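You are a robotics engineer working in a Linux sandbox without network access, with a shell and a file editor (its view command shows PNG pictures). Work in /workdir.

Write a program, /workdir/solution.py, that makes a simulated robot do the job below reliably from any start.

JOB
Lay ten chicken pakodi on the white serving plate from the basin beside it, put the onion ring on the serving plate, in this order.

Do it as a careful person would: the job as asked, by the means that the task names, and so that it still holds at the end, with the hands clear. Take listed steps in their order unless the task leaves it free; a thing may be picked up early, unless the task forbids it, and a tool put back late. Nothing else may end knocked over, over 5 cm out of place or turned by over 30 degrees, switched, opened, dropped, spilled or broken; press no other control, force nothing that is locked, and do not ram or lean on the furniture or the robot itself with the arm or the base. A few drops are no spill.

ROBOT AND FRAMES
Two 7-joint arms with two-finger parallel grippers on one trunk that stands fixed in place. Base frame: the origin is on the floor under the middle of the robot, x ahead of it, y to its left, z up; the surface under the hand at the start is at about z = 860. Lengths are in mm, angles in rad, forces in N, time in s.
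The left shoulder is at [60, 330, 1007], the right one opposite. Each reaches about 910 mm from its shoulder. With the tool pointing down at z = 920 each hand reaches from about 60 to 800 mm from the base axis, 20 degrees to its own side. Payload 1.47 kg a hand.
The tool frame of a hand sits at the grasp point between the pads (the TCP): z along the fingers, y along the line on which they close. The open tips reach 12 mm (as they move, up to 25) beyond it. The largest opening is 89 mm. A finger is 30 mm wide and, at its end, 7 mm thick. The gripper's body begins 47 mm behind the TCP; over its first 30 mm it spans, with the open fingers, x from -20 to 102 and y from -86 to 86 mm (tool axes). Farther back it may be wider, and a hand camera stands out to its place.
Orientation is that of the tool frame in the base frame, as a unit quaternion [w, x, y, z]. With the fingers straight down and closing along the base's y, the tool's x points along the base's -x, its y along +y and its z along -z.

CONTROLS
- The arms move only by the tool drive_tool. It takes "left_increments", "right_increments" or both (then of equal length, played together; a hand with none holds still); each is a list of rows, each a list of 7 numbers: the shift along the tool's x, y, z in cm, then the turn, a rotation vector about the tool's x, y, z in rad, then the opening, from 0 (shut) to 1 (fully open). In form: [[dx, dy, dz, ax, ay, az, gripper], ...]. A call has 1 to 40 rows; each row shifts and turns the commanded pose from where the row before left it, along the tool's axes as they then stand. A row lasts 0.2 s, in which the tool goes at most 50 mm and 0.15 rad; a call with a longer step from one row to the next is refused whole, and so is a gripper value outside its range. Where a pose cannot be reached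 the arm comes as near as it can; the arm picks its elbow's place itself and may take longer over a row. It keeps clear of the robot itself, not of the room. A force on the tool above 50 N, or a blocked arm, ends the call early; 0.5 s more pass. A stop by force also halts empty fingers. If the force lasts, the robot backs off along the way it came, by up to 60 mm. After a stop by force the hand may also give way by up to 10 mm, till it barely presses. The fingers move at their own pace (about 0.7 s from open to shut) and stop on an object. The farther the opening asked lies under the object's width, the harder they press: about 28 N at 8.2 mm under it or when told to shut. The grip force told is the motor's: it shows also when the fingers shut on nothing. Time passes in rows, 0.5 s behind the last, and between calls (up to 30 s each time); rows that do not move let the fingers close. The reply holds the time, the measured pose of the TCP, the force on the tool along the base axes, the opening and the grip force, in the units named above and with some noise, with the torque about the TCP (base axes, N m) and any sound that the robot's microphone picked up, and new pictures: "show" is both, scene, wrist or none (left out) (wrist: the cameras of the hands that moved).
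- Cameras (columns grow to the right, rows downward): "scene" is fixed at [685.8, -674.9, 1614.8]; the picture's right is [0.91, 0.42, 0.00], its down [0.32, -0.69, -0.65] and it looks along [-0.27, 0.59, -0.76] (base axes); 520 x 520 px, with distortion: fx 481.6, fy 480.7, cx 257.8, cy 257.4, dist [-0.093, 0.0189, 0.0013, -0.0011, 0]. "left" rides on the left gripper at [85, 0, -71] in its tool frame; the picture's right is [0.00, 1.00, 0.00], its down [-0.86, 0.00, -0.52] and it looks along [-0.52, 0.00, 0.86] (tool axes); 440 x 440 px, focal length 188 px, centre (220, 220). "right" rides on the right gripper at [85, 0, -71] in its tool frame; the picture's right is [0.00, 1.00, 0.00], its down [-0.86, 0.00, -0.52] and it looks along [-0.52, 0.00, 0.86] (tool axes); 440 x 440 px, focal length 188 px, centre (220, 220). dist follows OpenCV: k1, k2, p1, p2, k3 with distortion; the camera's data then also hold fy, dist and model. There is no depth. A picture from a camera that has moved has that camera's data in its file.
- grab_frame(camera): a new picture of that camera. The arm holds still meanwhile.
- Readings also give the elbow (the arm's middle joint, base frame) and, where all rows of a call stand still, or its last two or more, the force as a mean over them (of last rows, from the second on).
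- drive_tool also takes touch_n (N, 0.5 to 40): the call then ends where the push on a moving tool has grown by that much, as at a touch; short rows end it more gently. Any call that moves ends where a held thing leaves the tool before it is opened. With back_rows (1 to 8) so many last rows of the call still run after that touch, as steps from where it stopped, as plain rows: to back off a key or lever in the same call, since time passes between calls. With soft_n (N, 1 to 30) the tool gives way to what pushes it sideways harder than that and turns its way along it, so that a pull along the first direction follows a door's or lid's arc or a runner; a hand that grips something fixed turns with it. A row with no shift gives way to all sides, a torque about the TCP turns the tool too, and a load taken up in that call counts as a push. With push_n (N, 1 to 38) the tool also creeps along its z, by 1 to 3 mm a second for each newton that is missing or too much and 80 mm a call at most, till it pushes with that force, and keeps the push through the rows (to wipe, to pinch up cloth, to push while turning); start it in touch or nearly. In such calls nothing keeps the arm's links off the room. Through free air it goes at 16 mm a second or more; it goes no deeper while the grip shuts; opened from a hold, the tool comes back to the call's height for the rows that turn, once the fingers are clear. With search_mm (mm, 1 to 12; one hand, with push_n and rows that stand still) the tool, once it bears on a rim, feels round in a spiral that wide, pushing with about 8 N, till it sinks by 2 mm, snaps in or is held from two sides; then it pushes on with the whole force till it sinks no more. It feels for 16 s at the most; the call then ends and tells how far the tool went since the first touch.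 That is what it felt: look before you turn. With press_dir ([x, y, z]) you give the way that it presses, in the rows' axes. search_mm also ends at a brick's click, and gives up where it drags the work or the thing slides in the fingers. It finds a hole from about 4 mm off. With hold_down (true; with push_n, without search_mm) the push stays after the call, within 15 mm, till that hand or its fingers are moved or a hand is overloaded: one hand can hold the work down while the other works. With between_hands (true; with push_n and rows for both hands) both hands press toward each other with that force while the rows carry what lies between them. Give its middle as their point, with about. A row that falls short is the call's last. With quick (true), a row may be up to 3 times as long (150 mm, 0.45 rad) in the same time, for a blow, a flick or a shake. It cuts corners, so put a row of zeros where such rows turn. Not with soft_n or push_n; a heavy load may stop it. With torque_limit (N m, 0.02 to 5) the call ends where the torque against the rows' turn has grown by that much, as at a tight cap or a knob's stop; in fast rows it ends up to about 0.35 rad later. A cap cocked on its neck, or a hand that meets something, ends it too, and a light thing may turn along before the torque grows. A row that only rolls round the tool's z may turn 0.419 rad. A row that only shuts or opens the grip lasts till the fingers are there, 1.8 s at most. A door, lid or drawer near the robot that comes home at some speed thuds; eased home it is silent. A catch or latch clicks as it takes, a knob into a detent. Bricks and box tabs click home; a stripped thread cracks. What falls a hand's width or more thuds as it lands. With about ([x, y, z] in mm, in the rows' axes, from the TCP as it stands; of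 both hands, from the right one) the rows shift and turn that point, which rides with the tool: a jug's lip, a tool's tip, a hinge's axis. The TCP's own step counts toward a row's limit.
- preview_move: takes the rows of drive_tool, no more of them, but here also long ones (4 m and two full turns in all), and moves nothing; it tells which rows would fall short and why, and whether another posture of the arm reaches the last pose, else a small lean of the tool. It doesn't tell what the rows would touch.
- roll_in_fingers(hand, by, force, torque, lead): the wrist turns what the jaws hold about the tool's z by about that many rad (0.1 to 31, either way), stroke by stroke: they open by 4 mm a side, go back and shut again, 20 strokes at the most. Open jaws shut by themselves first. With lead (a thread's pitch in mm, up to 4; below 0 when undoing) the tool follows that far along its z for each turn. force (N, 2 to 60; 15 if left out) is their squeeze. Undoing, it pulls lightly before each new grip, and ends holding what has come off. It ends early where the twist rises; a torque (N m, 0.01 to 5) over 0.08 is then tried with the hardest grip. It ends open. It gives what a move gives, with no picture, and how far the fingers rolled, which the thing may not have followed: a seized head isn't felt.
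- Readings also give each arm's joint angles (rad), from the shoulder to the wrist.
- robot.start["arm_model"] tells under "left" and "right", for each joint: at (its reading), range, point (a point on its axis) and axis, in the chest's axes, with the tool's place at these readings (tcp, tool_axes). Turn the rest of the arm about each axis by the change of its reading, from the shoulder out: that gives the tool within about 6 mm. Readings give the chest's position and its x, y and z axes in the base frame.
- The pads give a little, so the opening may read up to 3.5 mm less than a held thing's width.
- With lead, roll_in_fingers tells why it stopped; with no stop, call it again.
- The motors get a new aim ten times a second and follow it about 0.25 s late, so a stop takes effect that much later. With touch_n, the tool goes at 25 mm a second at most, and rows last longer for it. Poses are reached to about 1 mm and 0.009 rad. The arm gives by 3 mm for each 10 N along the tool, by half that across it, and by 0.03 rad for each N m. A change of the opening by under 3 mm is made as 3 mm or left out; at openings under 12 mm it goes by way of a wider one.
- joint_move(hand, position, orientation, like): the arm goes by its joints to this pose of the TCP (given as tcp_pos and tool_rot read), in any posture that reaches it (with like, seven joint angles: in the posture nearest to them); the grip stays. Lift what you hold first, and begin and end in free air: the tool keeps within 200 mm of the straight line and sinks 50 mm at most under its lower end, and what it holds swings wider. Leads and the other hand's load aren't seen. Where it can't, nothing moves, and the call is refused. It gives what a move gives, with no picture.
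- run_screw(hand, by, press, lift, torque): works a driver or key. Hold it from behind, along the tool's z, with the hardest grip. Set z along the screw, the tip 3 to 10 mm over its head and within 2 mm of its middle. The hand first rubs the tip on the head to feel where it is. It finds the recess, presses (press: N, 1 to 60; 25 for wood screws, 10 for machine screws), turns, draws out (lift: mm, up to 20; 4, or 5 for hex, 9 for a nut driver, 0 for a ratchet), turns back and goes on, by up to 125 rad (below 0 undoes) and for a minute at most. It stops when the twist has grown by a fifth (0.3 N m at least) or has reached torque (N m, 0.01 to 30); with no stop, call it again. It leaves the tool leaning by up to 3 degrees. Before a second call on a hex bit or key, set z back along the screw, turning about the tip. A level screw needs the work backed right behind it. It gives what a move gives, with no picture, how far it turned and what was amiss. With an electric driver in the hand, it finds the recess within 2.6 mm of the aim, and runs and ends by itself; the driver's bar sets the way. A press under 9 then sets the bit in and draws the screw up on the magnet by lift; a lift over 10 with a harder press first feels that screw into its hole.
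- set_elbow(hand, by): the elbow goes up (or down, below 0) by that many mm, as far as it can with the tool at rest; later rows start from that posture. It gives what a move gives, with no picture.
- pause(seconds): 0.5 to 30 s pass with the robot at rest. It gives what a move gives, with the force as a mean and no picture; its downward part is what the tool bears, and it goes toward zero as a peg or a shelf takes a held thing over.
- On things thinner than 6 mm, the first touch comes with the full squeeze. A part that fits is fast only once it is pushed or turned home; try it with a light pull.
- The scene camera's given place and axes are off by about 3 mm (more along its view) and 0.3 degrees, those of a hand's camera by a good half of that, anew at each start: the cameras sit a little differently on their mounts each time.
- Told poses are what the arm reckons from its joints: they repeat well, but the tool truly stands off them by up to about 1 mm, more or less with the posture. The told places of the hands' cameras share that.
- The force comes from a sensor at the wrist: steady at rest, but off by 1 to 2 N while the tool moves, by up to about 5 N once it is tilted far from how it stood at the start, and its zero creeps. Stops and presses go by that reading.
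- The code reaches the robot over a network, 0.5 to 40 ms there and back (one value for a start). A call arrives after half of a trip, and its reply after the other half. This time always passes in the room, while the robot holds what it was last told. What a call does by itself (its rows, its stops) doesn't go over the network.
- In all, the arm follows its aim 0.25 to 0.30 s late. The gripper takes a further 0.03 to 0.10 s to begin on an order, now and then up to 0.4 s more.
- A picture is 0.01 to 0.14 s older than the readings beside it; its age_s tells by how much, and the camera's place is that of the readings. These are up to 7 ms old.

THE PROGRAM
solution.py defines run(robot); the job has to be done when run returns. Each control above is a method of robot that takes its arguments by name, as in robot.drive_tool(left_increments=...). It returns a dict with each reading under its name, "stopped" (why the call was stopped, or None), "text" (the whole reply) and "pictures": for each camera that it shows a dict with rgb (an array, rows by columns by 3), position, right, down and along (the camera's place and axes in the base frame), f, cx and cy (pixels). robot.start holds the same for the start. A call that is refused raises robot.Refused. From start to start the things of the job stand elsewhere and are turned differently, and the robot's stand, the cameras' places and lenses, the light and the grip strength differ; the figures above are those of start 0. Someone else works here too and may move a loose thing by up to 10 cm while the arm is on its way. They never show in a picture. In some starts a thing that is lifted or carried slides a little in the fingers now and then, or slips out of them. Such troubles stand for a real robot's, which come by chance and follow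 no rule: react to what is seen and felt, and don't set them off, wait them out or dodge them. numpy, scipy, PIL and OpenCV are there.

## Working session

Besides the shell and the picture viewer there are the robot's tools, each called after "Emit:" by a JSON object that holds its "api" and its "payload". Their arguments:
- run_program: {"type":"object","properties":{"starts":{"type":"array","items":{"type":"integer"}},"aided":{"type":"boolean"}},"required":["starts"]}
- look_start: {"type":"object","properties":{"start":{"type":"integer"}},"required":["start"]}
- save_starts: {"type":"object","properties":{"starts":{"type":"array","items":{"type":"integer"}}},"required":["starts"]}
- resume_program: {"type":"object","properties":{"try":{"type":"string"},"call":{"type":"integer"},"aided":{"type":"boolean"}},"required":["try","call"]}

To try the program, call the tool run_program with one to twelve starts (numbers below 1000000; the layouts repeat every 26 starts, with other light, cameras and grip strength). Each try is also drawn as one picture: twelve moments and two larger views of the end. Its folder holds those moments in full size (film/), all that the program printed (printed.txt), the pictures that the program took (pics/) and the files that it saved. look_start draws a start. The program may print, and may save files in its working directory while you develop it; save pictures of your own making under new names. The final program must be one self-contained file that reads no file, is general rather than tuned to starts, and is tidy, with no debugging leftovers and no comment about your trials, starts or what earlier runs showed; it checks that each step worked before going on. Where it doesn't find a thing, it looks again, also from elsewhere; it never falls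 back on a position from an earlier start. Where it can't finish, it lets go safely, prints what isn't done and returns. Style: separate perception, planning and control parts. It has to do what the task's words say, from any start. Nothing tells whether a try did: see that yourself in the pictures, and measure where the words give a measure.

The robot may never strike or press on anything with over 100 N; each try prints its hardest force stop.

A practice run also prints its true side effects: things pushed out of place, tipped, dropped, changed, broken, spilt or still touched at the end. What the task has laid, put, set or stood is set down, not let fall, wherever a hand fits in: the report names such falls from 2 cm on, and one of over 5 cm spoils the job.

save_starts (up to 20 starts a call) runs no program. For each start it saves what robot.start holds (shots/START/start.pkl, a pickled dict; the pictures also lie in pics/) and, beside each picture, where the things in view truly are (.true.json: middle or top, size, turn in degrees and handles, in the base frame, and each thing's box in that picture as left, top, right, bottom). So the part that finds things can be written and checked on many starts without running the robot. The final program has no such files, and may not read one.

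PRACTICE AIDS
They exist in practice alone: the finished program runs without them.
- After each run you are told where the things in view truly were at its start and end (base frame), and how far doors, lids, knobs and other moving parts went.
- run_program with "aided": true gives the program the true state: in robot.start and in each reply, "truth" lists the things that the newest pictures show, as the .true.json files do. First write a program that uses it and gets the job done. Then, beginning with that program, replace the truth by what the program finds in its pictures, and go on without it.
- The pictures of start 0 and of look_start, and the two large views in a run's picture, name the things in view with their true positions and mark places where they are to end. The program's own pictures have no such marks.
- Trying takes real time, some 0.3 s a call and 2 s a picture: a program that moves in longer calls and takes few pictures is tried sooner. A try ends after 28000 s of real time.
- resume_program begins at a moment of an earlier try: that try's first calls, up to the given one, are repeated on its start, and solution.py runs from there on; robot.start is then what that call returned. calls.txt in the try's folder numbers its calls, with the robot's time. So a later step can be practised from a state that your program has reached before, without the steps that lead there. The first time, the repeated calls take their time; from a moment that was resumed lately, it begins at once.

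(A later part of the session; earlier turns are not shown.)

```bash
cd /workdir && ls && wc -l dev/src/*.py && cat dev/build.sh && cat dev/src/5_job.py
```

```text
dev
pics
runs
shots
solution.py
start0
  249 dev/src/1_models.py
  245 dev/src/2a_round.py
  128 dev/src/2b_pile.py
   43 dev/src/3a_reach.py
  185 dev/src/3b_grasp.py
   77 dev/src/3c_place.py
   88 dev/src/3d_rake.py
   98 dev/src/4_control.py
   60 dev/src/4b_skills.py
  356 dev/src/5_job.py
 1529 total
cd /workdir; cat dev/src/*.py $1 dev/rec.py > solution.py; python -c "import ast;ast.parse(open('solution.py').read())"
# ----------------------------------------------------------------------------
# The job
# ----------------------------------------------------------------------------

PARKING = {"left": np.array([290.0, 380.0, 1150.0]), "right": np.array([290.0, -380.0, 1150.0])}
WORK_MIDDLE, WORK_HALF = np.array([540.0, 0.0]), 600.0
VIEW_Z = COUNTER_Z + 206.0
GOOD_GRASP = 6.5


class Lookout:
    """Moves the working hand's camera about and keeps what is known of the things."""

    def __init__(self, robot):
        self.robot = robot
        self.arms = {side: Arm(robot, side) for side in SHOULDER}
        self.arm = self.arms["left"]
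        self.basin = self.plate = None
        self.in_basin, self.on_plate = [], []

    def park(self, arm):
        arm.travel(Pose(PARKING[arm.side], 0.0, np.zeros(2)))

    def work_with(self, side):
        """Make this arm the working one; the other stands aside."""
        self.arm = self.arms[side]
        self.park(self.arms["right" if side == "left" else "left"])

    def look_from(self, camera, twist=0.0):
        arm = self.arm
        go = arm.travel if arm.pose.position[2] < TRAVEL_Z - 35.0 else arm.move
        go(viewing_pose(arm.side, camera, twist), opening=None if arm.holding else FULL_OPENING)
        return arm.look()

    def views_of(self, centre, count):
        """Views from straight over `centre`, then from beside that place."""
        away = heading(self.arm.side, centre)
        for angle, offset in ((0.0, 0.0), (2.1, 40.0), (-2.1, 40.0), (0.0, 40.0))[:count]:
            yield self.look_from(at_height(centre[:2] + offset * direction(away + angle), VIEW_Z))

    def scene_view(self):
        return View(self.robot.grab_frame(camera="scene")["pictures"]["scene"])

    def overviews(self):
        """Ever more views of the counter, each with the middle and half width of the square to search."""
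        yield self.scene_view(), WORK_MIDDLE, WORK_HALF
        self.park(self.arm)
        yield self.scene_view(), WORK_MIDDLE, WORK_HALF
        for x, y in product((620.0, 480.0), (-400.0, -200.0, 0.0, 200.0, 400.0)):
            if span(self.arm.side, (x, y)) < FARTHEST_GRASP:
                yield self.look_from(np.array([x, y, VIEW_Z + 70.0])), np.array([x, y]), 170.0

    def seek(self, name, finder):
        for view, near, half in self.overviews():
            place = finder(view, near, half)
            if place is not None:
                return place
        raise Trouble(f"the {name} is not to be seen")

    def seek_dish(self, outline):
        if outline is BASIN:
            return Dish.basin(self.seek("basin", find_basin))
        return Dish.plate(self.seek("serving plate", find_plate))

    def calibrate(self):
        """Learn how the hand's camera sits, by looking at the basin with the hand turned three ways."""
        for _ in range(4):
            sights = []
            for twist in (-1.4, 1.4, 0.0):
                view = self.look_from(at_height(self.basin.base, VIEW_Z + 40.0), twist)
                base = find_basin(view, self.basin.base, 130.0, (-4.0, 0.0, 4.0))
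                self.basin = self.seek_dish(BASIN) if base is None else Dish.basin(base)
                if base is None or (sights and np.linalg.norm(base - sights[0][1]) > 14.0):
                    break
                sights.append((view, base))
            else:
                self.arm.mount_error = self.arm.mount_error + mount_error_from(sights)
                return

    def survey(self, dish, count):
        """The dish where it now stands, and views of it between which it has not moved."""
        for _ in range(5):
            views = []
            for view in self.views_of(dish.base, count):
                if not views:
                    base, aimed_at = find_dish(view, dish, 130.0), dish.base
                    dish = self.seek_dish(dish.outline) if base is None else replace(dish, base=base)
                    if base is None or np.linalg.norm(base - aimed_at) > 25.0:
                        break
                elif has_moved(view, dish):
                    break
                views.append(view)
            else:
                return replace(dish, base=fit_outline(views, dish.outline, dish.base)[0]), views
        raise Trouble("a dish cannot be made out clearly")

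    def survey_basin(self):
        self.basin, views = self.survey(self.basin, 4)
        self.in_basin = find_pieces(views, self.basin)

    def survey_plate(self):
        self.plate, views = self.survey(self.plate, 3)
        self.on_plate = find_pieces(views, self.plate)

    def strays_at(self, place):
        """The stray pakodi near `place`, seen from far enough out to look under the basin's rim."""
        outwards = direction(heading_of(place - self.basin.base))
        centre = self.basin.base[:2] + max(self.basin.distance(place), self.basin.radius + 60.0) * outwards
        return find_strays(list(self.views_of(centre, 3)), centre, self.basin, self.plate)

    def seek_stray(self):
        """Where a pakodi lies that is in neither dish; None if there is none."""
        towards_basin = heading_of(self.basin.base - self.plate.base)
        for turn in (0.0, 1.25, -1.25, 2.5, -2.5):
            strays = self.strays_at(self.plate.base + at_height(80.0 * direction(towards_basin + turn), 0.0))
            if strays:
                return max(strays, key=lambda piece: len(piece.surface)).centre
        return None

    def ring_in(self, view, near, half):
        in_dishes = any(dish.distance(near) < dish.radius + 40.0 for dish in (self.plate, self.basin))
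        return find_ring(view, near, half, among_slices=not in_dishes)

    def seek_ring(self, likely):
        """Roughly where the ring is; the `likely` places are looked at first."""
        for place in likely:
            found = self.ring_in(next(self.views_of(place, 1)), at_height(place, BOARD_Z - 8.0), 150.0)
            if found is not None:
                return found
        return self.seek("onion ring", lambda view, near, half: find_ring(view, at_height(near, BOARD_Z), half))

    def survey_ring(self, near):
        """The ring's base and the other onion round it; None unless views from over `near` agree on it."""
        sights = [(view, self.ring_in(view, near, 30.0)) for view in self.views_of(near, 4)]
        sights = [(view, seen) for view, seen in sights if seen is not None]
        base = ring_from(sights) if len(sights) > 1 else None
        return None if base is None else (base, slices_near(sights[0][0], base))

    def room(self, centre, covers=(), grounds=()):
        covers = [piece.cover for piece in self.in_basin + self.on_plate] + list(covers)
        return Surroundings([self.basin, self.plate, *grounds], centre, covers)


class Job:
    """The steps of the job, each checked before the next."""

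    def __init__(self, robot):
        self.world = Lookout(robot)
        self.undone = ["ten pakodi on the plate", "the onion ring on the plate"]
        self.ring = self.held = None
        self.served, self.served_area, self.totals = 0, 0, []
        self.failed = []

    @property
    def arm(self):
        return self.world.arm

    def prepare(self):
        world = self.world
        world.work_with("left")
        world.basin, world.plate = world.seek_dish(BASIN), world.seek_dish(PLATE)
        self.ring = find_ring(world.scene_view(), at_height(WORK_MIDDLE, BOARD_Z), WORK_HALF)
        world.calibrate()

    def attempt(self, plan, still_right):
        """Carry out a grasp or a rake if the view from its approach is still right; tell whether it gripped."""
        arm = self.arm
        self.failed.append(plan)
        if not (arm.travel(plan.pose.backed(APPROACH), opening=plan.opening) and still_right(arm.look())):
            return False
        if isinstance(plan, Rake):
            rake(arm, plan)
            return False
        if not take(arm, plan):
            return False
        self.held, self.failed = plan, self.failed[-8:-1]
        return True

    def plan_for(self, pieces, ground, room, tries):
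        """A good grasp, or else a rake that prepares one. The more tries have failed, the less will do."""
        self.arm.raise_elbow()
        grasp = plan_grasp(self.arm.side, pieces, room, self.failed)
        if grasp is not None and grasp.score > GOOD_GRASP - max(tries - 1, 0):
            return grasp
        return plan_rake(self.arm.side, pieces, ground, room, self.failed) or grasp

    def take_from_basin(self):
        world = self.world
        for tries in range(16):
            world.survey_basin()
            self.totals.append(len(world.in_basin) + len(world.on_plate))
            plan = self.plan_for(world.in_basin, world.basin, world.room(world.basin.base), tries)
            if plan and self.attempt(plan, lambda view: still_there(view, world.in_basin, world.basin)):
                return
        raise Trouble("no further pakodi can be taken from the basin")

    def take_from_plate(self):
        world = self.world
        for _ in range(5):
            world.survey_plate()
            plan = plan_grasp(self.arm.side, world.on_plate, world.room(world.plate.base), self.failed)
            if plan and self.attempt(plan, lambda view: still_there(view, world.on_plate, world.plate)):
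                return
        raise Trouble("the plate holds a pakodi too many")

    def take_stray(self):
        """Pick up a pakodi that has come to lie outside the dishes; tell whether one was gripped."""
        world = self.world
        place = world.seek_stray()
        for tries in range(0 if place is None else 7):
            strays = world.strays_at(place)
            if not strays:
                return False
            piece = min(strays, key=lambda piece: np.linalg.norm(piece.centre - place))
            place = piece.centre
            world.on_plate = [other for other in world.on_plate if world.plate.holds(other)]
            room = world.room(place, [stray.cover for stray in strays])
            plan = self.plan_for([piece], ground_for(piece, world.basin, world.plate), room, tries + 3)
            if plan and self.attempt(plan, lambda view: not has_moved(view, world.plate)):
                return True
            world.survey_plate()
        if place is not None:
            self.undone.append("picking up a pakodi that fell")
        return False

    def lay(self, on_plate, spot_cost, tilt_cost):
        """Set the held thing down on the plate or in the basin; tell whether it was laid and not lost."""
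        world, arm, failed = self.world, self.arm, []
        for tries in range(6):
            dish = world.plate if on_plate else world.basin
            pose = arm.holding and plan_placement(arm.side, self.held, arm.width + RELEASE, dish,
                                                  world.room(dish.base), spot_cost(dish), tilt_cost, failed)
            if not pose:
                break
            if not arm.travel(pose.shifted(50.0 * UP)):
                failed.append(pose)
            elif not has_moved(arm.look(), dish):
                if set_down(arm, pose, 16.0 + 8.0 * len(failed)):
                    return True
                failed.append(pose)
            elif tries:
                failed.append(pose)
            if arm.holding:
                (world.survey_plate if on_plate else world.survey_basin)()
        return False

    def pakodi_spot_cost(self, plate):
        return away_from(ring_spot("right" if self.ring is None else ring_side(self.ring, plate), plate))

    def check_plate(self):
        """Count a piece more or less if the area of crust on the plate has changed; tell that change."""
        world = self.world
        world.survey_plate()
        area = sum(len(piece.surface) for piece in world.on_plate if world.plate.holds(piece))
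        change = int(np.clip((area - self.served_area) / (1.5 * SMALLEST_PIECE), -1, 1))
        self.served, self.served_area = self.served + change, area
        return change

    def recount(self):
        """Set the running count against the pieces seen on the plate and those gone from the basin."""
        world = self.world
        world.survey_basin()
        gone = int(np.median(self.totals)) - len(world.in_basin)
        self.served = int(np.median([self.served, sum(map(world.plate.holds, world.on_plate)), gone]))

    def serve_pakodi(self):
        world = self.world
        self.check_plate()
        self.served, astray = len(world.on_plate), False
        for _ in range(3 * PORTION):
            if not (astray and self.take_stray()):
                if self.served >= PORTION:
                    self.recount()
                if self.served == PORTION:
                    return self.undone.pop(0)
                (self.take_from_basin if self.served < PORTION else self.take_from_plate)()
            wanted = self.served < PORTION
            laid = self.lay(True, self.pakodi_spot_cost, 8.0) if wanted else self.lay(False, towards_middle, 8.0)
            if self.arm.holding:
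                raise Trouble("there is no place to lay a pakodi")
            change = self.check_plate()
            astray = (change < 1 if wanted else not laid) or not all(map(world.plate.holds, world.on_plate))
        raise Trouble("the pakodi do not stay on the plate")

    def take_ring(self, base, slices, tries):
        world, arm = self.world, self.arm
        ring = Piece.ring(base)
        on_board = all(dish.distance(base) > dish.radius for dish in (world.plate, world.basin))
        if world.basin.holds(ring):
            world.survey_basin()
        room = world.room(base, [ring.cover] + [slices] * (on_board and tries < 3), [Dish.level(base)] * on_board)
        spare = span(arm.side, ring_spot(arm.side, world.plate)) - span(arm.side, base) - 15.0
        grasp = (plan_grasp(arm.side, [ring], room, self.failed, max(spare, 0.0))
                 or plan_grasp(arm.side, [ring], room, self.failed))

        def still_right(view):
            seen = world.ring_in(view, base, 12.0)
            return tries > 2 if seen is None else np.linalg.norm(seen - base) < 5.0

        return grasp is not None and self.attempt(grasp, still_right)

    def serve_ring(self):
        world = self.world
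        likely, laid, on_plate = [] if self.ring is None else [self.ring], False, False
        for tries in range(12):
            side = ring_side(likely[0], world.plate) if likely else "right"
            if side != self.arm.side and not laid:
                world.work_with(side)
                if not self.arm.mount_error.any():
                    world.calibrate()
            near = world.seek_ring(likely)
            found = world.survey_ring(near)
            likely = [near, world.plate.base, world.basin.base]
            if found is None:
                continue
            on_plate = world.plate.holds(Piece.ring(found[0]))
            if on_plate and (laid or tries > 6):
                break
            laid = False
            if ring_side(near, world.plate) == side and self.take_ring(*found, tries):
                laid = self.lay(True, towards_middle, 25.0)
                if self.arm.holding:
                    self.lay(False, towards_middle, 25.0)
                likely = [at_height(self.arm.pose.position, BOARD_Z)] + likely[1:] + [near]
                on_plate = False
                self.check_plate()
        if not on_plate:
            raise Trouble("the onion ring cannot be brought to the plate")
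        self.undone.remove("the onion ring on the plate")

    def leave(self):
        """Set down whatever is still held, and take the hand away."""
        world, arm = self.world, self.arm
        with suppress(Trouble):
            if arm.holding:
                self.lay(False, towards_middle, 8.0)
        if arm.holding:
            over_basin = Pose(at_height(world.basin.base, COUNTER_Z + 45.0), heading(arm.side, world.basin.base), np.zeros(2))
            over_basin = leaned_into_reach(arm.side, over_basin)
            arm.travel(over_basin.shifted(50.0 * UP))
            set_down(arm, over_basin, 50.0)
        world.park(arm)


def run(robot):
    job = Job(robot)
    try:
        job.prepare()
        job.serve_pakodi()
        job.serve_ring()
    except (Trouble, robot.Refused) as trouble:
        print("Stopped:", trouble)
    with suppress(robot.Refused):
        job.leave()
    if job.undone:
        print("Not done:", "; ".join(job.undone))
```

```bash
cd /workdir && cat dev/src/1_models.py dev/src/4_control.py
```

```text
"""Lay ten pakodi from the basin on the serving plate, then the onion ring.

The file has five parts: models of the things and of the hand, perception,
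planning, control and the job itself. Lengths are in mm, angles in rad, and
places are in the base frame unless a name says otherwise.
"""
from contextlib import suppress
from dataclasses import dataclass, replace
from functools import cached_property
from itertools import product
from operator import itemgetter

import cv2
import numpy as np
from scipy import ndimage
from scipy.spatial import ConvexHull, cKDTree
from scipy.spatial.transform import Rotation

# ----------------------------------------------------------------------------
# Models
# ----------------------------------------------------------------------------

PORTION = 10
COUNTER_Z = 860.0
UP = np.array([0.0, 0.0, 1.0])

RING_RADIUS, RING_HEIGHT = 22.5, 15.0
BOARD_Z = COUNTER_Z + 20.0
DISH_WALL = 12.0
SMALLEST_PIECE, LARGEST_PIECE, CRUMBS = 200, 3500, 0.8


@dataclass(frozen=True)
class Outline:
    """Concentric edges of a round thing: (height over its base, radius, sign).

    The sign is +1 where the picture's channel rises outwards, -1 where it falls.
    """
    edges: tuple
    tolerance: float
    channel: str = "light"


BASIN = Outline(((32.7, 100.3, 1), (32.7, 104.7, -1), (60.7, 113.3, 1), (60.7, 117.7, -1),
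                 (88.0, 139.6, -1)), 1.2)
BASIN_RIM = Outline(BASIN.edges[-1:], 2.5)
PLATE = Outline(((21, 111.3, -1),), 2.6)
RING = Outline(((15, 13.0, 1), (15, 21.5, -1)), 1.6, "onion")

SHOULDER = {"left": np.array([60.0, 330.0, 1007.0]), "right": np.array([60.0, -330.0, 1007.0])}
WRIST_REACH, WRIST_BEHIND, WRIST_ASIDE = 632.0, 247.0, 76.0
FARTHEST_GRASP, MAX_TWIST, ELBOW_Z = 840.0, 2.2, 1260.0
APPROACH, TRAVEL_Z = 60.0, COUNTER_Z + 145.0
FULL_OPENING, RELEASE, DEEP_ENOUGH = 88.9, 9.0, 3.5
PAD_HALF_WIDTH, PAD_THICKNESS, RIB_HALF_WIDTH, RIB_THICKNESS, RIB_START = 16.0, 7.0, 8.0, 14.0, 10.0
CAMERA_IN_TOOL = np.array([85.0, 0.0, -71.0])


def box(xs, ys, zs):
    return np.array(list(product(xs, ys, zs)), float)


def tip_length(opening):
    """How far the fingertips reach beyond the TCP; they swing on 55 mm links."""
    return np.sqrt(55.0 ** 2 - (opening / 2 - 9.0) ** 2) - 30.0


def finger_parts():
    """Convex parts of one finger, from the middle of its pad's tip; y points outwards."""
    return [box((-PAD_HALF_WIDTH, PAD_HALF_WIDTH), (0, PAD_THICKNESS), (0, -40)),
            box((-RIB_HALF_WIDTH, RIB_HALF_WIDTH), (0, RIB_THICKNESS), (-RIB_START, -40)),
            np.array([(x, y, z) for x in (-14, 14) for y, z in ((4, -40), (19, -40), (4, -55))]
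                     + [(x, y, z) for x in (-8, 8) for y, z in ((34, -57), (50, -76), (20, -80))], float)]


BODY_PARTS = [np.vstack([box(xs, (-52, 52), (z,)) for xs, z in (((-22, 30), -47), ((-28, 33), -80), ((-38, 38), -140))]),
              box((-58, -33), (-22, 22), (-83, -123))]
CAMERA_HOUSING = np.array([(x, y, z) for y in (-14, 14) for x, z in ((74, -80), (100, -63), (113, -85))], float)


def hand_parts(opening):
    """Convex parts of the hand in the tool frame, without the camera."""
    tip = np.array([0.0, opening / 2, tip_length(opening)])
    return [(part + tip) * (1, side, 1) for part in finger_parts() for side in (1, -1)] + BODY_PARTS


def turn_about_up(angle):
    return Rotation.from_rotvec(np.multiply.outer(angle, UP)).as_matrix()


def tool_axes(yaw, lean):
    """Tool axes (columns) for a hand turned by yaw whose fingers lean towards `lean`."""
    lean = np.asarray(lean, float)
    tilt = np.stack([lean[..., 1], -lean[..., 0], np.zeros_like(lean[..., 0])], -1)
    return Rotation.from_rotvec(tilt).as_matrix() @ turn_about_up(yaw) @ np.diag([1.0, -1.0, -1.0])


def direction(angle):
    return np.stack([np.cos(angle), np.sin(angle)], -1)


def heading_of(vector):
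    return np.arctan2(vector[..., 1], vector[..., 0])


def wrap(angle):
    return (angle + np.pi) % (2 * np.pi) - np.pi


def at_height(xy, z):
    return np.array([xy[0], xy[1], z], float)


def level_grid(centre, half, z, step):
    """A square of points at height z, indexed [x, y]."""
    offsets = np.arange(-half, half + step / 2, step)
    x, y = np.meshgrid(centre[0] + offsets, centre[1] + offsets, indexing="ij")
    return np.dstack([x, y, np.full_like(x, z)])


@dataclass(frozen=True)
class Pose:
    """A hand's pose. Yaw is where its camera side faces; lean is a level vector in rad."""
    position: np.ndarray
    yaw: float
    lean: np.ndarray

    @classmethod
    def from_axes(cls, position, axes, near_yaw):
        level = axes[:2, 2]
        size = np.linalg.norm(level)
        lean = level * np.arctan2(size, -axes[2, 2]) / max(size, 1e-9)
        turn = tool_axes(0.0, lean).T @ axes
        yaw = -np.arctan2(turn[1, 0], turn[0, 0])
        return cls(np.array(position, float), near_yaw + wrap(yaw - near_yaw), lean)

    @property
    def axes(self):
        return tool_axes(self.yaw, self.lean)

    def to_base(self, points):
        return self.position + points @ self.axes.T

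    def to_tool(self, points):
        return (points - self.position) @ self.axes

    def shifted(self, shift):
        return replace(self, position=self.position + shift)

    def backed(self, distance):
        return self.shifted(-distance * self.axes[:, 2])

    def towards(self, other, share):
        return Pose(self.position + share * (other.position - self.position),
                    self.yaw + share * (other.yaw - self.yaw),
                    self.lean + share * (other.lean - self.lean))


@dataclass(frozen=True)
class Dish:
    """A round dish on the counter: a flat floor, then a straight slope up to the rim."""
    outline: Outline
    base: np.ndarray
    floor: float
    floor_radius: float
    slope: float
    rim: float
    radius: float
    pile_radius: float
    lay_radius: float

    @classmethod
    def basin(cls, base):
        return cls(BASIN, at_height(base, COUNTER_Z), COUNTER_Z + 2.5, 82.0, 2.0, COUNTER_Z + 88.0, 140.0, 100.0, 55.0)

    @classmethod
    def plate(cls, base):
        return cls(PLATE, at_height(base, COUNTER_Z), COUNTER_Z + 4.5, 58.0, 0.33, COUNTER_Z + 22.0, 112.0, 108.0, 72.0)

    @classmethod
    def level(cls, base):
        """A patch of a level top, such as the chopping board's."""
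        return cls(None, base, base[2], 90.0, 0.0, base[2], 90.0, 90.0, 0.0)

    def distance(self, points):
        return np.linalg.norm(points[..., :2] - self.base[:2], axis=-1)

    def holds(self, piece):
        """Whether the piece lies well inside the dish."""
        return self.distance(piece.centre) < self.pile_radius - 20.0

    def height(self, points):
        """The height of the dish's inside under the points."""
        return np.minimum(self.floor + self.slope * np.maximum(self.distance(points) - self.floor_radius, 0), self.rim)

    def clearance(self, points):
        distance, z = self.distance(points), points[..., 2]
        side = (z - self.floor - self.slope * (distance - self.floor_radius)) / np.hypot(1.0, self.slope)
        inside, under_rim = np.minimum(side, z - self.floor), np.minimum(-side, self.rim - z) - DISH_WALL
        return np.maximum.reduce([inside, under_rim, z - self.rim, distance - self.radius])

    @property
    def body(self):
        """Points that enclose the dish."""
        spokes = direction(np.arange(36) * np.pi / 18)
        levels = ((self.floor_radius + DISH_WALL, self.base[2]), (self.radius, self.rim))
        return np.array([at_height(self.base[:2] + radius * spoke, z) for radius, z in levels for spoke in spokes])

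    def shows_inside(self, eye, points):
        """Whether the lines of sight from `eye` through the points pass within the rim."""
        at_rim = eye + (points - eye) * (self.rim - eye[2]) / (points[..., 2:] - eye[2])
        return (self.distance(at_rim) < self.radius - 3.0) & (self.distance(points) < self.pile_radius + 17.0)


@dataclass(frozen=True, eq=False)
class Piece:
    """A loose thing as a convex body. `surface` is what was seen of it; `body` is about `centre`."""
    surface: np.ndarray
    centre: np.ndarray
    body: np.ndarray

    @classmethod
    def from_surface(cls, surface, floor):
        """A lump whose underside mirrors its upper side."""
        top = np.percentile(surface[:, 2], 97)
        centre = at_height(surface.mean(0), max((top + floor) / 2, top - 22.0))
        upper = np.column_stack([surface[:, :2], np.clip(surface[:, 2], centre[2] + 1.0, top + 2.0)]) - centre
        upper[:, :2] *= 1.0 + CRUMBS / np.linalg.norm(upper[:, :2], axis=1, keepdims=True).clip(5.0)
        body = np.vstack([upper, upper * (1, 1, -1)])
        return cls(surface, centre, body[ConvexHull(body, qhull_options="QJ").vertices])

    @classmethod
    def ring(cls, base):
        spokes = direction(np.arange(48) * np.pi / 24)
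        body = np.array([(*RING_RADIUS * spoke, z) for spoke in spokes for z in (-RING_HEIGHT / 2, RING_HEIGHT / 2)])
        centre = base + RING_HEIGHT / 2 * UP
        return cls(centre + body[1::2], centre, body)

    @cached_property
    def cover(self):
        """Points 1 mm apart on the upper side of the convex body."""
        faces = ConvexHull(self.body, qhull_options="QJ").equations
        upper, others = faces[faces[:, 2] > 0.05], faces[faces[:, 2] <= 0.05]
        points = level_grid((0, 0), np.ceil(abs(self.body).max()), 0.0, 1.0).reshape(-1, 3)
        points = points[(points @ others[:, :3].T + others[:, 3]).max(1) < 0]
        points[:, 2] = (-(points @ upper[:, :3].T + upper[:, 3]) / upper[:, 2]).min(1)
        return self.centre + points[points[:, 2] > 0]


# ----------------------------------------------------------------------------
# Control
# ----------------------------------------------------------------------------

class Trouble(Exception):
    """The job cannot go on."""


class Arm:
    """One arm. It keeps track of the commanded pose, from which all rows are counted."""

    ROW_SHIFT, ROW_TURN, MAX_ROWS = 42.0, 0.14, 40

    def __init__(self, robot, side):
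        self.robot, self.side = robot, side
        self.reading = robot.start
        self.opening = FULL_OPENING
        self.mount_error = np.zeros(3)
        self.load = None
        model = robot.start["arm_model"][side]
        twist = model["at"][6] * np.sign(model["axis"][6][2])
        self.pose = self.measured(heading(side, robot.start[side + "_tcp_pos"]) + twist)

    def measured(self, near_yaw):
        w, x, y, z = self.reading[self.side + "_tool_rot"]
        axes = Rotation.from_quat([x, y, z, w]).as_matrix()
        return Pose.from_axes(self.reading[self.side + "_tcp_pos"], axes, near_yaw)

    @property
    def width(self):
        return self.reading[self.side + "_width"]

    @property
    def holding(self):
        return self.load is not None

    def stopped_by(self, cause):
        return cause in (self.reading["stopped"] or "")

    def steps(self, waypoints, row_shift):
        poses, start = [], self.pose
        for end in waypoints:
            turn = abs(end.yaw - start.yaw) + np.linalg.norm(end.lean - start.lean)
            count = int(np.ceil(max(np.linalg.norm(end.position - start.position) / row_shift,
                                    turn / self.ROW_TURN, 1e-6)))
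            poses += [start.towards(end, (i + 1) / count) for i in range(count)]
            start = end
        return poses

    def row(self, start, end):
        turn = Rotation.from_matrix(start.axes.T @ end.axes).as_rotvec()
        return [*(start.to_tool(end.position) / 10).tolist(), *turn.tolist(), self.opening / FULL_OPENING]

    def drive(self, poses, **options):
        """Play one call's rows; tell whether the hand arrived at the last pose."""
        rows = [self.row(start, end) for start, end in zip([self.pose] + poses, poses)]
        self.reading = self.robot.drive_tool(**{self.side + "_increments": rows}, **options)
        if self.width < 10.0 or self.stopped_by("left the tool"):
            self.load = None
        goal = poses[-1]
        nearest = min(poses, key=lambda pose: np.linalg.norm(pose.position - self.reading[self.side + "_tcp_pos"]))
        actual = self.measured(nearest.yaw)
        turn = Rotation.from_matrix(goal.axes.T @ actual.axes).magnitude()
        arrived = (not self.reading["stopped"] and turn < 0.05
                   and np.linalg.norm(actual.position - goal.position) < 5.0)
        self.pose = goal.towards(self.measured(goal.yaw), 0.35) if arrived else actual
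        return arrived

    def move(self, *waypoints, opening=None, row_shift=ROW_SHIFT, **options):
        """Go through the waypoints on straight lines; tell whether the hand arrived."""
        if opening is not None:
            self.opening = float(np.clip(opening, 0.0, FULL_OPENING))
        poses = self.steps(waypoints, row_shift)
        return all(self.drive(poses[i:i + self.MAX_ROWS], **options)
                   for i in range(0, len(poses), self.MAX_ROWS))

    def set_opening(self, opening):
        self.move(self.pose, opening=opening)

    def travel(self, goal, opening=None):
        """Go to `goal` over the top of the dishes."""
        above = [leaned_into_reach(self.side, replace(pose, position=at_height(pose.position, TRAVEL_Z)))
                 if pose.position[2] < TRAVEL_Z else pose for pose in (self.pose, goal)]
        return self.move(*above, goal, opening=opening)

    def raise_elbow(self):
        """The elbow sinks little by little over many moves; bring it back up."""
        lack = ELBOW_Z - self.reading[self.side + "_elbow"][2]
        if lack > 60.0:
            with suppress(self.robot.Refused):
                self.reading = self.robot.set_elbow(hand=self.side, by=float(lack))

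    def look(self):
        picture = self.robot.grab_frame(camera=self.side)["pictures"][self.side]
        parts = hand_parts(self.width) + ([self.load] if self.holding else [])
        return View(picture, self.measured(self.pose.yaw), parts, self.mount_error)
```

```bash
cd /workdir && cat dev/src/3a_reach.py dev/src/3b_grasp.py dev/src/3c_place.py
```

```text
# ----------------------------------------------------------------------------
# Planning
# ----------------------------------------------------------------------------

def heading(side, position):
    return heading_of(np.asarray(position)[..., :2] - SHOULDER[side][:2])


def span(side, position):
    return np.linalg.norm(position[:2] - SHOULDER[side][:2])


def reach_left(side, position, axes):
    """How much farther the wrist could stretch; below zero the pose is out of reach."""
    fingers = axes[..., 2]
    arm = position - WRIST_BEHIND * fingers - SHOULDER[side]
    along = (arm * fingers).sum(-1)
    across = np.linalg.norm(arm - along[..., None] * fingers, axis=-1)
    return WRIST_REACH - np.hypot(along, across - WRIST_ASIDE)


def in_reach(side, pose):
    return reach_left(side, pose.position, pose.axes) >= 0


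def leaned_into_reach(side, pose):
    """The pose with its fingers leaned away from the shoulder as far as the reach demands."""
    away = direction(heading(side, pose.position))
    for _ in range(40):
        if in_reach(side, pose):
            break
        pose = replace(pose, lean=pose.lean + 0.03 * away)
    return pose


def viewing_pose(side, camera, twist=0.0):
    """A pose that puts the hand's camera at `camera`, with what lies below it in clear sight."""
    yaw = heading(side, camera) + twist
    lean = 0.2 * direction(yaw)
    pose = Pose(camera - tool_axes(yaw, lean) @ CAMERA_IN_TOOL, yaw, lean)
    return leaned_into_reach(side, pose)


LEANS = ((0.0, 1), (0.13, 6), (0.26, 12), (0.4, 12), (0.53, 16), (0.66, 16), (0.8, 20), (0.95, 20))


class Surroundings:
    """What the hand has to keep clear of near `centre`: the counter, the dishes and loose things."""

    HALF, CELL = 135.0, np.array([1.25, 1.25, 2.0], np.float32)

    def __init__(self, dishes, centre, covers):
        self.dishes = dishes
        self.corner = at_height(centre[:2] - self.HALF, COUNTER_Z).astype(np.float32)
        self.shape = np.ceil(np.array([2 * self.HALF, 2 * self.HALF, 84.0]) / self.CELL).astype(np.int32)
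        tops = np.full(self.shape[:2], -1)
        for cover in covers:
            x, y, z = self.cells(cover)
            np.maximum.at(tops, (x, y), z)
        solid = np.arange(self.shape[2]) <= tops[..., None]
        self.gaps = np.full(self.shape, 99.0, np.float32)
        if solid.any():
            outside, inside = (ndimage.distance_transform_edt(part, self.CELL) for part in (~solid, solid))
            self.gaps[:] = np.where(solid, 1.0 - inside, outside)

    def cells(self, points):
        cells = ((points - self.corner) / self.CELL + 0.5).astype(np.int32)
        return tuple(np.clip(cells[..., i], 0, self.shape[i] - 1) for i in range(3))

    def from_things(self, points):
        """The distance from the loose things; below zero, how deep inside one."""
        return self.gaps[self.cells(points)]

    def from_dishes(self, points):
        return np.minimum.reduce([points[..., 2] - COUNTER_Z] + [dish.clearance(points) for dish in self.dishes])

    def hand_is_clear(self, pose, opening):
        """Whether the hand behind its fingertips has room at the pose and on its way out."""
        probes = hand_probes(hand_parts(opening) + [CAMERA_HOUSING], 4)
        points = np.vstack([pose.backed(back).to_base(probes) for back in np.linspace(0, APPROACH, 7)])
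        return self.from_dishes(points).min() > 5.0 and self.from_things(points).min() > 3.0


def hand_probes(parts, count):
    """Points along the edges of the hand's parts, behind the fingers' thin ends."""
    shares = np.linspace(0, 1, count)[:, None, None, None]
    points = np.vstack([(part[:, None] * shares + part * (1 - shares)).reshape(-1, 3) for part in parts])
    return np.unique(points[points[:, 2] < -15.0].round(), axis=0)


def finger_probes(jaw):
    """Points on the thin end of the finger on side `jaw` (1 or -1), from the middle of its pad's tip."""
    return (1, jaw, 1) * np.vstack([
        box(np.linspace(-PAD_HALF_WIDTH, PAD_HALF_WIDTH, 6), (0, PAD_THICKNESS), (0,)),
        box((-PAD_HALF_WIDTH, PAD_HALF_WIDTH), (0, PAD_THICKNESS), (-15,)),
        box((-RIB_HALF_WIDTH, RIB_HALF_WIDTH), (RIB_THICKNESS,), (-RIB_START, -22)),
        box((0,), (0,), (-15,))])


def rotated(axes, points):
    """Rows of points [n, point] given along axes [n], as offsets in the base frame."""
    return (points @ np.swapaxes(axes, -1, -2)).astype(np.float32)


def usable_yaws(side, position, yaw, period):
    """The yaws, `period` apart from the given one, that the wrist allows; the easiest first."""
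    facing = heading(side, position)
    twists = (yaw - facing) % period + period * np.arange(-2, 1)
    return [facing + twist for twist in sorted(twists, key=abs) if abs(twist) <= MAX_TWIST]


def can_approach(side, position, axes):
    return np.minimum(reach_left(side, position, axes), reach_left(side, position - APPROACH * axes[..., 2], axes)) > 0


@dataclass(frozen=True)
class Grasp:
    piece: Piece
    pose: Pose
    opening: float
    width: float
    score: float

    @property
    def load(self):
        """The piece's body in the tool frame, once the jaws have centred it."""
        body = self.pose.to_tool(self.piece.centre + self.piece.body)
        return body - (0, (body[:, 1].max() + body[:, 1].min()) / 2, 0)


def attitudes(side, centre, room, yaws, spare=0.0):
    """The yaws, leans and tool axes with which the hand's body could get down to `centre`,
    and `spare` mm farther out as well."""
    away = heading(side, centre)
    leans = [size * direction(away + i * 2 * np.pi / count) for size, count in LEANS for i in range(count)]
    yaws, leans = (np.array(column) for column in zip(*product(yaws, leans)))
    axes = tool_axes(yaws, leans)
    positions = centre - 17.0 * axes[..., 2]
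    body = positions[:, None] + rotated(axes, hand_probes(hand_parts(45.0)[:-1], 1))
    keep = can_approach(side, positions + at_height(spare * direction(away), 0), axes) & (room.from_dishes(body).min(1) > 0)
    return yaws[keep], leans[keep], axes[keep]


def jaw_contacts(body, axes):
    """For each attitude: where the two jaws would meet the body, as [attitude, jaw, xyz] along the tool."""
    local = body @ axes
    contacts = []
    for jaw in (1, -1):
        outmost = (jaw * local[..., 1]).max(1)
        weights = np.exp((jaw * local[..., 1] - outmost[:, None]) / 2.0)
        contact = (weights[..., None] * local).sum(1) / weights.sum(1)[:, None]
        contact[:, 1] = jaw * outmost
        contacts.append(contact)
    return np.stack(contacts, 1)


def fit_finger(room, centre, axes, touching, jaw):
    """For pad tips that would just touch the piece: the best gap to leave, and its worth."""
    gaps = np.array([0.5, 2.5, 4.0, 6.0, 9.0])
    at_piece = centre.astype(np.float32) + rotated(axes, touching[:, None] + finger_probes(jaw))
    worths = []
    for gap in gaps:
        points = at_piece + (jaw * gap * axes[:, None, :, 1]).astype(np.float32)
        things, dishes = room.from_things(points).min(1), room.from_dishes(points).min(1)
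        worth = 0.5 * np.minimum(things, 5.0) + 0.9 * np.minimum(things, 2.0) + 0.4 * np.minimum(dishes, 4.0)
        worths.append(np.where((things > -2.5) & (dishes > 1.5), worth - 0.08 * gap, -np.inf))
    return gaps[np.argmax(worths, 0)], np.max(worths, 0)


def piece_grasps(side, piece, room, spare, count):
    """The best `count` grasps whose fingers fit round the piece. The rest of the hand is only roughly checked."""
    yaws, leans, axes = attitudes(side, piece.centre, room, np.arange(24) * np.pi / 24, spare)
    contacts = jaw_contacts(piece.body, axes)
    widths = contacts[:, 0, 1] - contacts[:, 1, 1]
    skews = abs(contacts[:, 0, 0] - contacts[:, 1, 0]) / widths
    pitches, rolls = abs(axes[:, 2, 0]), abs(axes[:, 2, 1])
    costs = 7 * skews + 3 * pitches + 6 * rolls + 0.08 * widths + len(piece.surface) / 700
    options = np.array(list(product(np.flatnonzero((widths < 70) & (skews < 0.5) & (rolls < 0.36)),
                                    (-13, -9, -4.5, 0, 4.5, 9, 13), (2.0, 4.5, 7.0, 10.0)))).reshape(-1, 3)
    index, slides, depths = options[:, 0].astype(int), options[:, 1], options[:, 2]
    off_pad = abs(contacts[index, :, 0] - slides[:, None]).max(1)
    scores = (0.5 * np.minimum(depths, 9.0) + 0.4 * np.minimum(depths, 5.0) - costs[index]
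              - 0.016 * slides ** 2 - 0.1 * off_pad - 0.4 * np.maximum(off_pad - 13.0, 0.0))
    pads = contacts[index, :, 1]
    for i, jaw in enumerate((1, -1)):
        alive = np.isfinite(scores) & (off_pad < 20.0)
        touching = np.column_stack([slides, pads[:, i], depths])[alive]
        gaps, worths = fit_finger(room, piece.centre, axes[index[alive]], touching, jaw)
        pads[alive, i] += jaw * gaps
        scores[alive] += worths
        scores[~alive] = -np.inf
    for i in np.argsort(-scores)[:min(count, np.isfinite(scores).sum())]:
        attitude = index[i]
        position = piece.centre + axes[attitude] @ (slides[i], pads[i].mean(), depths[i] - tip_length(widths[attitude]))
        for yaw in usable_yaws(side, position, yaws[attitude], np.pi):
            yield Grasp(piece, Pose(position, yaw, leans[attitude]), pads[i, 0] - pads[i, 1], widths[attitude], scores[i])


def neighbour_cost(grasp, pieces):
    """A cost for other pieces that the closing jaws would sweep or pinch."""
    cost = 0.0
    for piece in pieces:
        if piece is not grasp.piece and np.linalg.norm(piece.centre - grasp.piece.centre) < 75.0:
            x, y, z = grasp.pose.to_tool(piece.surface).T
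            y = y[(abs(x) < PAD_HALF_WIDTH) & (abs(y) < grasp.opening / 2) & (z < tip_length(grasp.width))]
            if len(y):
                cost += 0.04 * np.sum(abs(y) > grasp.width / 2 - 2.0) + 0.5 * max(np.ptp(y) + 8.0 - grasp.width, 0.0)
    return cost


def tries_at(piece, failed, kind):
    return [old for old in failed if isinstance(old, kind) and np.linalg.norm(old.piece.centre - piece.centre) < 10.0]


def plan_grasp(side, pieces, room, failed, spare=0.0):
    """The best grasp among the pieces; those like the `failed` ones come last."""
    def rated(grasp):
        handicap = sum(2.0 + 4.0 * (abs(np.sin(old.pose.yaw - grasp.pose.yaw)) < 0.3)
                       for old in tries_at(grasp.piece, failed, Grasp))
        return replace(grasp, score=grasp.score - handicap - neighbour_cost(grasp, pieces))

    grasps = [rated(grasp) for piece in pieces for grasp in piece_grasps(side, piece, room, spare, 480 // len(pieces))]
    for grasp in sorted(grasps, key=lambda grasp: -grasp.score):
        if can_approach(side, grasp.pose.position, grasp.pose.axes) and room.hand_is_clear(grasp.pose, grasp.opening):
            return grasp
    return None


def outmost_points(body):
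    """The body's outmost points in directions spread all round."""
    spread = [(*np.cos(rise) * direction(angle), np.sin(rise))
              for rise, count in ((-1.57, 1), (-1.2, 6), (-0.7, 10), (0.0, 24), (0.6, 6))
              for angle in np.arange(count) * 2 * np.pi / count]
    return body[np.unique((body @ np.array(spread).T).argmax(0))]


def plan_placement(side, grasp, opening, dish, room, spot_cost, tilt_cost, failed):
    """The pose at which the held thing, or else a finger, first touches a free part of the dish.

    On a crowded dish it may brush a neighbour. Poses like the `failed` ones are left out.
    """
    middle = (grasp.load.max(0) + grasp.load.min(0)) / 2
    load = outmost_points((grasp.load - middle) @ grasp.pose.axes.T) @ grasp.pose.axes
    fingers = np.vstack([finger_probes(jaw) + (0, jaw * opening / 2, tip_length(grasp.width)) for jaw in (1, -1)])
    probes = np.vstack([load, fingers - middle])
    spots = level_grid(dish.base, dish.pile_radius, dish.floor + 8.0, 5.0).reshape(-1, 3)
    spots = spots[(dish.distance(spots) < dish.lay_radius) & (room.from_things(spots) > 6.0)]
    facing = heading(side, dish.base)
    options = np.array(list(product(range(len(spots)), facing + np.linspace(-2.0, 2.0, 21)))).reshape(-1, 2)
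    spots, yaws = spots[options[:, 0].astype(int)], options[:, 1]
    outward = (spots - dish.base)[:, :2] / np.maximum(dish.distance(spots), 1.0)[:, None]
    on_slope = np.clip((dish.distance(spots) - dish.floor_radius) / 28.0 + 0.5, 0.0, 1.0)
    ideal = (turn_about_up(yaws - grasp.pose.yaw)[:, :2, :2] @ grasp.pose.lean
             + (min(dish.slope, 0.33) * on_slope)[:, None] * outward)
    found = []
    for share, stretch in ((1.0, 0.0), (0.5, 0.0), (0.7, 0.2), (0.0, 0.15)):
        leans = share * ideal + stretch * direction(facing)
        axes = tool_axes(yaws, leans)
        points = spots[:, None] + rotated(axes, probes)
        needed = dish.height(points) - points[..., 2]
        rise = needed.max(1)
        points[..., 2] += rise[:, None]
        positions = spots + np.outer(rise, UP) - axes @ middle
        gaps = room.from_things(points).min(1)
        fall = rise - needed[:, :len(load)].max(1)
        overhang = dish.distance(points[:, :len(load)]).max(1) - dish.pile_radius
        costs = (spot_cost(spots) + tilt_cost * np.linalg.norm(leans - ideal, axis=1) + 0.4 * fall
                 - 0.8 * np.minimum(gaps, 5.0) - 2.0 * np.minimum(gaps, 2.5) + 0.25 * np.maximum(overhang + 20.0, 0.0)
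                 + 0.25 * abs(yaws - facing) + 8.0 * np.maximum(np.linalg.norm(leans, axis=1) - 0.45, 0.0))
        fits = ((gaps > -8.0) & (fall < 10.0) & (overhang < -4.0)
                & can_approach(side, positions + 20 * UP, axes) & (reach_left(side, positions, axes) > 0))
        for old in failed:
            fits &= (np.linalg.norm(positions - old.position, axis=1) > 15.0) | (abs(yaws - old.yaw) > 0.7)
        found += [(costs[i], Pose(positions[i], yaws[i], leans[i]))
                  for i in np.flatnonzero(fits)[np.argsort(costs[fits])][:300]]
    for _, pose in sorted(found, key=itemgetter(0)):
        if room.hand_is_clear(pose, opening):
            return pose
    return None


def ring_spot(side, plate):
    """The place on the plate that is kept free for the ring: towards the arm that brings it."""
    return at_height(plate.base[:2] - 42.0 * direction(heading(side, plate.base)), plate.floor)


def ring_side(ring, plate):
    """The arm that has the least to stretch for the ring and the plate, and at any rate reaches the ring."""
    def stretch(side):
        return span(side, ring) > FARTHEST_GRASP, max(span(side, ring), span(side, ring_spot(side, plate)))
    return min(SHOULDER, key=stretch)


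def away_from(kept_free):
    """A cost for spots that fills the plate from the side opposite the place that is kept free."""
    def cost(spots):
        distance = np.linalg.norm(spots[:, :2] - kept_free[:2], axis=1)
        return -0.06 * distance + 0.4 * np.maximum(58.0 - distance, 0.0)
    return cost


def towards_middle(dish):
    return lambda spots: 0.05 * dish.distance(spots)
```

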